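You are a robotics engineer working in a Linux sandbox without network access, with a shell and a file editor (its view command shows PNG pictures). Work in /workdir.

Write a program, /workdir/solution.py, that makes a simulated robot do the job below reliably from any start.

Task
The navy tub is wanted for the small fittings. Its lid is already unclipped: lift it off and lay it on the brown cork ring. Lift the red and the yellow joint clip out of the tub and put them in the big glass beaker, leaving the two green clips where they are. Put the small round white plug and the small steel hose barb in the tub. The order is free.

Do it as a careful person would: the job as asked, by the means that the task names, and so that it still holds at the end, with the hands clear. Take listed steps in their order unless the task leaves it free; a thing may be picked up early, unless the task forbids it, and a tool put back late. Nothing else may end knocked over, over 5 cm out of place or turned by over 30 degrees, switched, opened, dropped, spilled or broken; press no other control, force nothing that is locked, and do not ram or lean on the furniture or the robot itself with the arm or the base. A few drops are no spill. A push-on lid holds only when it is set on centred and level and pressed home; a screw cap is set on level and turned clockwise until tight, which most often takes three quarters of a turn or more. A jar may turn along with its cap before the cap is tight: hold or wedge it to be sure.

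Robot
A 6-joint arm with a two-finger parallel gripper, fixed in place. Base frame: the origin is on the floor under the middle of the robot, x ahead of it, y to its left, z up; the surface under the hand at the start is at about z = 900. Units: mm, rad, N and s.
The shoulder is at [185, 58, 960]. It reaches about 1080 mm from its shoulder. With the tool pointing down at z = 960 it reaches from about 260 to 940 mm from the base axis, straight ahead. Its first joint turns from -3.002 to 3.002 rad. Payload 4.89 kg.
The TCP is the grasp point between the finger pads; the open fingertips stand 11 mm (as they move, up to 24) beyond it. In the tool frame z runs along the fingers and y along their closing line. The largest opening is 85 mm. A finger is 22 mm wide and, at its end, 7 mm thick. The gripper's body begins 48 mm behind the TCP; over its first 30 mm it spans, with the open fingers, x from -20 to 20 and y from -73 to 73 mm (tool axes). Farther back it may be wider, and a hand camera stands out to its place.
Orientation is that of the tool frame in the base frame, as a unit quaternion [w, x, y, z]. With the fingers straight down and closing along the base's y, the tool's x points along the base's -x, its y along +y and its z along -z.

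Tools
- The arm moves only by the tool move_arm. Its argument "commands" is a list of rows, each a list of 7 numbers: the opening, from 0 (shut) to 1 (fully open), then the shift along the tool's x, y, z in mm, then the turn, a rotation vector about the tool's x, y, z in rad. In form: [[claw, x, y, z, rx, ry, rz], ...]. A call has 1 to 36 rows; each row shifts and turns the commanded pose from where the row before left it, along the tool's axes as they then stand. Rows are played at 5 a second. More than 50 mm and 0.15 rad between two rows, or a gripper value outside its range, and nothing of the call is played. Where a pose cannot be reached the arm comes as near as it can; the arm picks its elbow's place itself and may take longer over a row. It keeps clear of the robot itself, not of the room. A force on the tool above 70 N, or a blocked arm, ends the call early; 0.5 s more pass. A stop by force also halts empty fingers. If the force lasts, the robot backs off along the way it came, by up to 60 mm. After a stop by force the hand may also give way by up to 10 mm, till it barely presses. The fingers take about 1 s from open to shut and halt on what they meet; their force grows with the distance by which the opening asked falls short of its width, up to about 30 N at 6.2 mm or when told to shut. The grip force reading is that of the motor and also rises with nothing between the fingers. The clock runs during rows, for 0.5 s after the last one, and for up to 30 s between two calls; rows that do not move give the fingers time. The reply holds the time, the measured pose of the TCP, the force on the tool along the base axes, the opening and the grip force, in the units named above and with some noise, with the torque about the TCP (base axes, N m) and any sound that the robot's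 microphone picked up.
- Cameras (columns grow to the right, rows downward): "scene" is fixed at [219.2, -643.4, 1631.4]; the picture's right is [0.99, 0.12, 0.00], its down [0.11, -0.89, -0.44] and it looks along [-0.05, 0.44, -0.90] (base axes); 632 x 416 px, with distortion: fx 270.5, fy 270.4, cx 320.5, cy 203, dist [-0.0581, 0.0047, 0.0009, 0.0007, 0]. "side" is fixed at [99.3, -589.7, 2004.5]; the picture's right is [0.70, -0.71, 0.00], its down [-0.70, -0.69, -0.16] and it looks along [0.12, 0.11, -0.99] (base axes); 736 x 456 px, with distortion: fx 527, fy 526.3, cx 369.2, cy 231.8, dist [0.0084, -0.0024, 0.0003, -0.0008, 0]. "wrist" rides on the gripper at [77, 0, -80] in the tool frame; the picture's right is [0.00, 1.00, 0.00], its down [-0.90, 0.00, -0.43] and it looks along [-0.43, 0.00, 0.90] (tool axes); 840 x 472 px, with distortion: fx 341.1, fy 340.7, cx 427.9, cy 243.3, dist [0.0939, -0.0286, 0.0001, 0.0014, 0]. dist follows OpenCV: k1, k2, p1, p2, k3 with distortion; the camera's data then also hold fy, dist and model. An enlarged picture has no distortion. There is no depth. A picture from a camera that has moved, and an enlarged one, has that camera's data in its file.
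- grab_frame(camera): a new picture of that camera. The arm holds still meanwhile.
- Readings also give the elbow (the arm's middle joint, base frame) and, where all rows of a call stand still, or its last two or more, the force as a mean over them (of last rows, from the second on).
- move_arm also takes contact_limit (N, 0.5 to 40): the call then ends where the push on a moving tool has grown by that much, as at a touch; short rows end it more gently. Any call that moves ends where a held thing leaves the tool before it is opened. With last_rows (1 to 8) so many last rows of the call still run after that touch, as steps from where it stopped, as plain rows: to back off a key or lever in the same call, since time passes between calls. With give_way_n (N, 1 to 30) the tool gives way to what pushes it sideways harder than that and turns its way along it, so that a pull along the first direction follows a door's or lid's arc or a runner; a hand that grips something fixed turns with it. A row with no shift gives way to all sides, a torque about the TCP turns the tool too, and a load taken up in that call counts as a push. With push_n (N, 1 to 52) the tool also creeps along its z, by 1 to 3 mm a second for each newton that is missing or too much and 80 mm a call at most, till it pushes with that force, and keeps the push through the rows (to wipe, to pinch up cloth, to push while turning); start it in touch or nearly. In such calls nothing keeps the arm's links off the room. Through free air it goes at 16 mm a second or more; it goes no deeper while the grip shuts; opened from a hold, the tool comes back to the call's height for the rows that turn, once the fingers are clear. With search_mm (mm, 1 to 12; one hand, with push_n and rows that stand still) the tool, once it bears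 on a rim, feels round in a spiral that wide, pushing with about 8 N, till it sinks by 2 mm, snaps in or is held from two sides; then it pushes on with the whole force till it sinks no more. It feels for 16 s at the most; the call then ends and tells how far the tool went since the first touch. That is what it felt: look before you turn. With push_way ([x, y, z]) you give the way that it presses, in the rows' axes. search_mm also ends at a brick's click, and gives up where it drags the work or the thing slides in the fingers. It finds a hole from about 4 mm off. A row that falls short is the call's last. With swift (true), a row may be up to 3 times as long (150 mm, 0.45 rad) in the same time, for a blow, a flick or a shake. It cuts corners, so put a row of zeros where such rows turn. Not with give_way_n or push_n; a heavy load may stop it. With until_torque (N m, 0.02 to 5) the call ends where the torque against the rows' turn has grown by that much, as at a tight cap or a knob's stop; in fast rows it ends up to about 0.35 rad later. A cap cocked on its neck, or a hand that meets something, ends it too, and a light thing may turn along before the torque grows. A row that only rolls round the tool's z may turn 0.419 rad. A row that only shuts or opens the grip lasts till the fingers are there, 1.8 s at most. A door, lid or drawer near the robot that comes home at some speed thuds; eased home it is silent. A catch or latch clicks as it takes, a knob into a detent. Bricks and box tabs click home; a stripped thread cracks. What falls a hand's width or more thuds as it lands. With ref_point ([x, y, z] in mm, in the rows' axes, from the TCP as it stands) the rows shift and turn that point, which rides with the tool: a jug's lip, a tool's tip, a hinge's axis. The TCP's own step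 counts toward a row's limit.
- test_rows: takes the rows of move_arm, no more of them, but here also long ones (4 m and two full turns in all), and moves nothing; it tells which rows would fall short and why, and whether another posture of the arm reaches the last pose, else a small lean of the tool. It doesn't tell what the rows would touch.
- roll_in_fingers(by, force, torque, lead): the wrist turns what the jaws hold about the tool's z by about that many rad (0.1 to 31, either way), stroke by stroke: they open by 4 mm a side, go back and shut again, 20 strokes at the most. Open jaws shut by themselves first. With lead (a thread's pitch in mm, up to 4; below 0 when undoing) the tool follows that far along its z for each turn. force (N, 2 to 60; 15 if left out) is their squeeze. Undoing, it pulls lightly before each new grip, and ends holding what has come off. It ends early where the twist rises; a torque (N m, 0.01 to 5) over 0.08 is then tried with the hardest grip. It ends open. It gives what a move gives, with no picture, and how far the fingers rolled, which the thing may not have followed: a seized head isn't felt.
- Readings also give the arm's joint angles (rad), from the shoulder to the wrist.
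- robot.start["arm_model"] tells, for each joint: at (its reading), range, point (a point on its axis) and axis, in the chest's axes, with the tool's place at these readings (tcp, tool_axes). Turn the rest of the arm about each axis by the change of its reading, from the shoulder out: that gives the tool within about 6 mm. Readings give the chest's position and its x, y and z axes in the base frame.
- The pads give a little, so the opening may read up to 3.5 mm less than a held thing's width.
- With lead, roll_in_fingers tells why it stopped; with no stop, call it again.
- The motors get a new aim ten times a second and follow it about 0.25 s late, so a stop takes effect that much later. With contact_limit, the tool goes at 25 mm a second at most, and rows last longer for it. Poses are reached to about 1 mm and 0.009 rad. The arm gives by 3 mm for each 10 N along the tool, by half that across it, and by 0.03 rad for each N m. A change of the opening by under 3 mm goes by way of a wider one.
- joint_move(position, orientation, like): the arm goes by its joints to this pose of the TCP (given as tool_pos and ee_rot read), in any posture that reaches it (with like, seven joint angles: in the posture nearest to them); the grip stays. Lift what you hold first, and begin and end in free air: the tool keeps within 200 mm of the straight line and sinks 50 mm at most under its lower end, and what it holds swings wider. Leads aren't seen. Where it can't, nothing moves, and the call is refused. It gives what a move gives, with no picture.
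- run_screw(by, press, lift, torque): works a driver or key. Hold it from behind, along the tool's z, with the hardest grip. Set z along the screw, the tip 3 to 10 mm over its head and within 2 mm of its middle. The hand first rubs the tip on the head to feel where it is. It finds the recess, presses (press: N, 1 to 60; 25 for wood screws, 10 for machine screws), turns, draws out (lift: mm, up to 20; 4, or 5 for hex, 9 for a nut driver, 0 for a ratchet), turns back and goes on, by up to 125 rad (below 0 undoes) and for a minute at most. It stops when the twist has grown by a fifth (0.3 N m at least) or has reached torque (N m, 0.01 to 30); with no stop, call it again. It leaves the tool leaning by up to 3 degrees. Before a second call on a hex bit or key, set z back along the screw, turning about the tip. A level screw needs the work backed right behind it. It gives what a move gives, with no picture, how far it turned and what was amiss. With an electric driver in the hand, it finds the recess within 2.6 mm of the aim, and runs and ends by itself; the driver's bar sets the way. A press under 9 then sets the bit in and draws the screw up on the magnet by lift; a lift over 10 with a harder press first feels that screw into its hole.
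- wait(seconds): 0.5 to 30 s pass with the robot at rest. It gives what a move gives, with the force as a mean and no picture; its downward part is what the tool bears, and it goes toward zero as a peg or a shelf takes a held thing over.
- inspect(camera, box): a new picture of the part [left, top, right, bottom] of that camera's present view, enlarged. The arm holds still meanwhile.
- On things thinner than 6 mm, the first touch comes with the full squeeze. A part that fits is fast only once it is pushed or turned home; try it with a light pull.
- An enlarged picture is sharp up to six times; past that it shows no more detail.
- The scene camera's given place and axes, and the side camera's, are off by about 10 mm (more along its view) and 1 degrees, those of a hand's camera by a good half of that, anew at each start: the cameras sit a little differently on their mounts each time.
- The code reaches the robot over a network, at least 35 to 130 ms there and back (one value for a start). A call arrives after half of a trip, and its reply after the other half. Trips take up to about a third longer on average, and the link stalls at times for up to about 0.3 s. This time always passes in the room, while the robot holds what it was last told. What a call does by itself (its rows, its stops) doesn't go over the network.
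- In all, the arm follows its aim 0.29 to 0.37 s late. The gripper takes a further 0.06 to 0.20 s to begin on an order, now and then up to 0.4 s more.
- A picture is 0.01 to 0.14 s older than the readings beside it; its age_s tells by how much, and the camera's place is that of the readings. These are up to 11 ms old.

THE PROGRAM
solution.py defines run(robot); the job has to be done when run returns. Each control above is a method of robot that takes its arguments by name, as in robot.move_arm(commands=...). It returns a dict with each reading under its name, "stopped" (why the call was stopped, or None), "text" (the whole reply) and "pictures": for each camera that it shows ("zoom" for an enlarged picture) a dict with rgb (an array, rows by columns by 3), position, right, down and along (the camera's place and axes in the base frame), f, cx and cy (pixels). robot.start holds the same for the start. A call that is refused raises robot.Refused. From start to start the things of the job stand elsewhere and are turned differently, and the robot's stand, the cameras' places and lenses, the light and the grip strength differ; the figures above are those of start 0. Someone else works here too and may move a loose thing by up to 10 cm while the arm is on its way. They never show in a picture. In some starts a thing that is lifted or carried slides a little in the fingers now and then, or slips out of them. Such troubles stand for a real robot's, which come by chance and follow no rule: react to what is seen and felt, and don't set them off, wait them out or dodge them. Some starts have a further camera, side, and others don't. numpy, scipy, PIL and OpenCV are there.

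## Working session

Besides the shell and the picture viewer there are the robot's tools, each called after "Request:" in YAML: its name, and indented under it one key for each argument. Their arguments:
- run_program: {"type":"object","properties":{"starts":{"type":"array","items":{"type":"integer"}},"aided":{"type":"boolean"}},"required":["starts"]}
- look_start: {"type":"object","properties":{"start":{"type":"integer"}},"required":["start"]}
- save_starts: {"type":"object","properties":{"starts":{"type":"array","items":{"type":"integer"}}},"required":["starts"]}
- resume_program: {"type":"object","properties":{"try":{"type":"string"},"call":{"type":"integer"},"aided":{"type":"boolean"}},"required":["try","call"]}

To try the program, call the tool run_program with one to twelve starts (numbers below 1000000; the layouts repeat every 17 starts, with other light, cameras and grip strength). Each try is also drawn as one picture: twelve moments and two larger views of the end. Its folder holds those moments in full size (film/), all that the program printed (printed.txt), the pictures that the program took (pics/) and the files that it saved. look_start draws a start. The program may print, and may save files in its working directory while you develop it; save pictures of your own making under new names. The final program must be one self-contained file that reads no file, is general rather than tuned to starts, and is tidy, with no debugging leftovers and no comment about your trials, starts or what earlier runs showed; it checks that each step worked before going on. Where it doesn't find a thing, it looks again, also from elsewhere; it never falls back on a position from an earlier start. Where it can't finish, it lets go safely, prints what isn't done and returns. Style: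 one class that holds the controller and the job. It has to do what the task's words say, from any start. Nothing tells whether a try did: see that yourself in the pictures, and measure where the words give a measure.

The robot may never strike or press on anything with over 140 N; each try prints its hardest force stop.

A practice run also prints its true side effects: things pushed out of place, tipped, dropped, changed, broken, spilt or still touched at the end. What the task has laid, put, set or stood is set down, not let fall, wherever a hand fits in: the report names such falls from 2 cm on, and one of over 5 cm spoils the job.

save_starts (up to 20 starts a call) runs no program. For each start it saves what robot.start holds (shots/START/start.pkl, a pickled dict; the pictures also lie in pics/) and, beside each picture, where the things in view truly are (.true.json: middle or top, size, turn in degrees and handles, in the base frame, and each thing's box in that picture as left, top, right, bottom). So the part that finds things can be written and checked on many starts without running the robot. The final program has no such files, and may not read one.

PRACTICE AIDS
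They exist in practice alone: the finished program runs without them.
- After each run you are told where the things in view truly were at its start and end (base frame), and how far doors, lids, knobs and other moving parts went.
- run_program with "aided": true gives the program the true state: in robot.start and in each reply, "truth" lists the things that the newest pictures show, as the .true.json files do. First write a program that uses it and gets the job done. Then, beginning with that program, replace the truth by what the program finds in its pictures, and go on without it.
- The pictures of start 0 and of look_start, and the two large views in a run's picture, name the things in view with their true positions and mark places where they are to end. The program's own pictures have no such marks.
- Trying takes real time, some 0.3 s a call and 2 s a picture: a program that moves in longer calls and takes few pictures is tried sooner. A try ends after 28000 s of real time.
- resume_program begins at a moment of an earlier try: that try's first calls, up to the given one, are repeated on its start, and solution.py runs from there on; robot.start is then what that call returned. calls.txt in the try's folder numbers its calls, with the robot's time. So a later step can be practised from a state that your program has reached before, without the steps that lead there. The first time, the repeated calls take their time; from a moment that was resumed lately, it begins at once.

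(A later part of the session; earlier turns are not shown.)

```bash
cd /workdir && python - <<'E'
import cv2,numpy as np
sets={'029_start2008':['124','135','149'],'029_start2016':['106','116','150'],'030_start2020':['125','142','150'],'030_start2026':['082','090','147']}
rows=[]
for r,l in sets.items():
    ims=[]
    for n in l:
        im=cv2.resize(cv2.imread(f'runs/{r}/pics/{n}_wrist.png'),(520,292),interpolation=cv2.INTER_AREA)
        cv2.putText(im,r+' '+n,(3,16),0,0.55,(0,200,0),2); ims.append(im)
    rows.append(np.hstack(ims))
cv2.imwrite('dev/t.png',np.vstack(rows))
E
sed -n 80,94p runs/030_start2026/calls.txt; sed -n 123,137p runs/030_start2020/calls.txt
```

```text
80 147.4 s move_arm
81 152.4 s move_arm
82 152.4 s grab_frame
83 154.4 s move_arm
84 158.5 s move_arm
85 159.5 s move_arm
86 160.9 s move_arm
87 163.6 s move_arm
88 165.6 s move_arm
89 165.7 s grab_frame
90 170.3 s move_arm
91 170.4 s grab_frame
92 170.5 s inspect
93 172.7 s move_arm
94 174.4 s move_arm
123 233.9 s inspect
124 236.3 s move_arm
125 238.1 s move_arm
126 240.8 s move_arm
127 242.4 s move_arm
128 244.8 s move_arm
129 249.8 s move_arm
130 249.9 s grab_frame
131 251.9 s move_arm
132 256.2 s move_arm
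133 257.2 s move_arm
134 258.6 s move_arm
135 261.2 s move_arm
136 263.0 s move_arm
137 263.1 s grab_frame
```

View /workdir/dev/t.png

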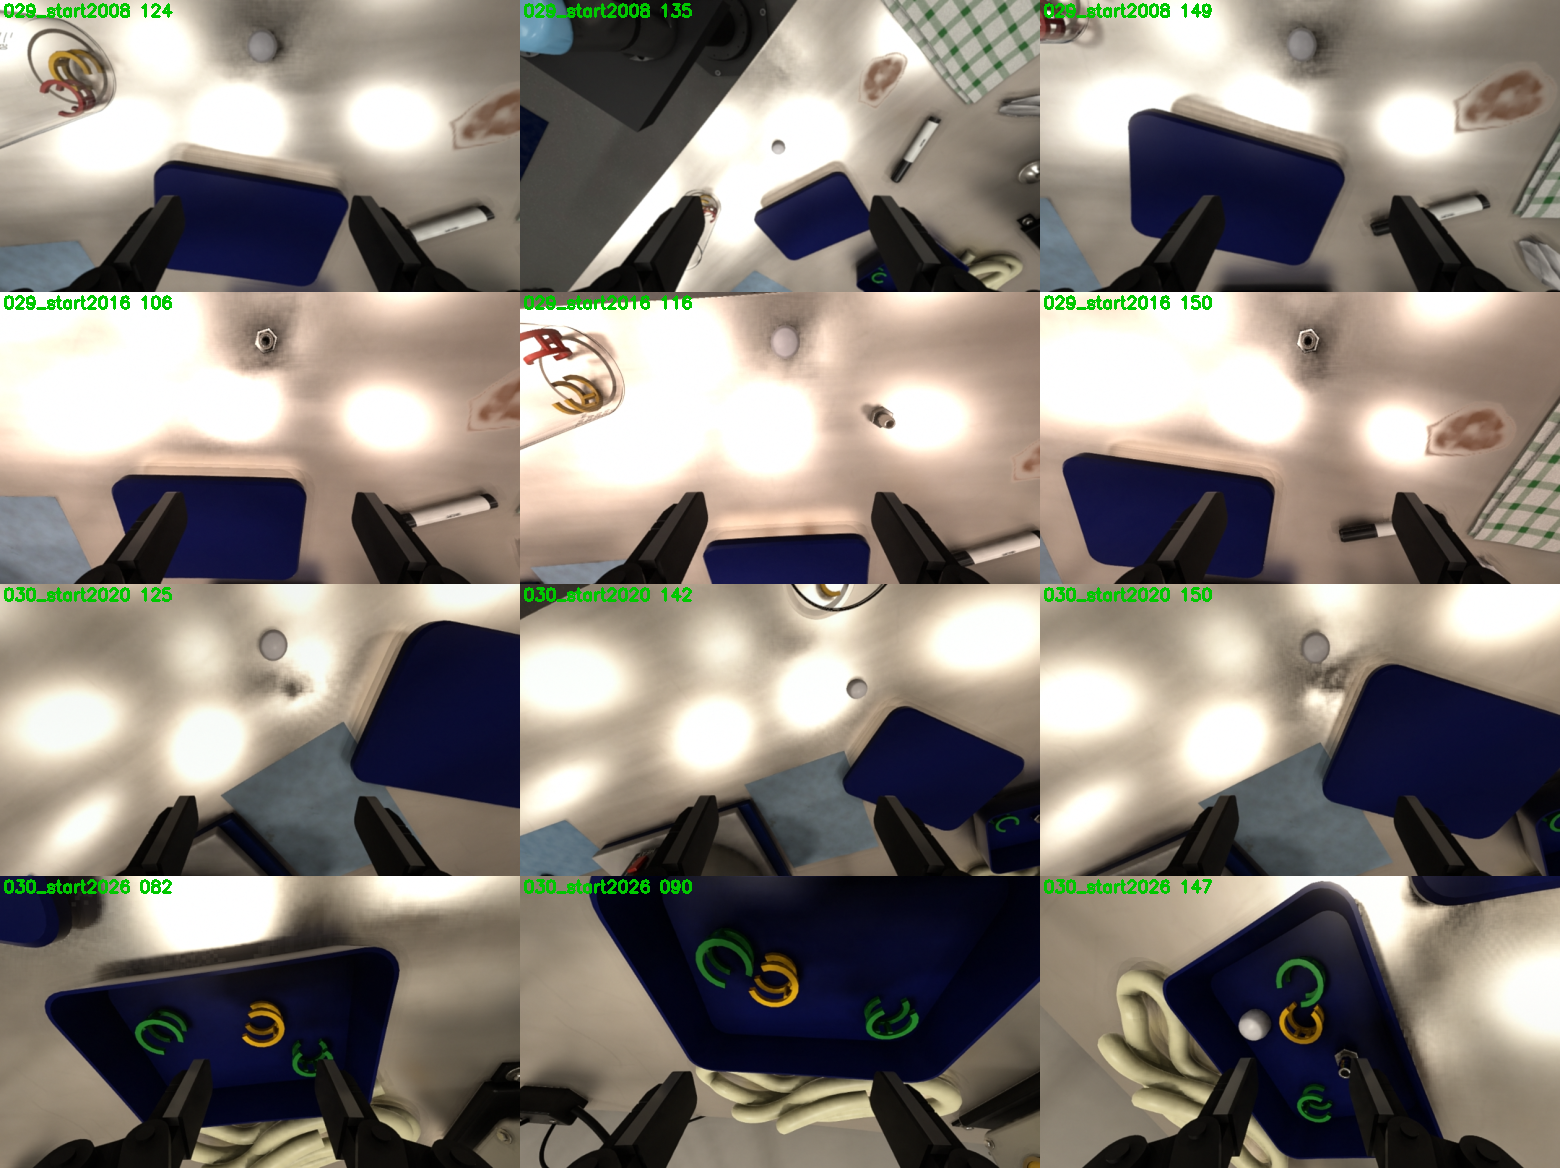

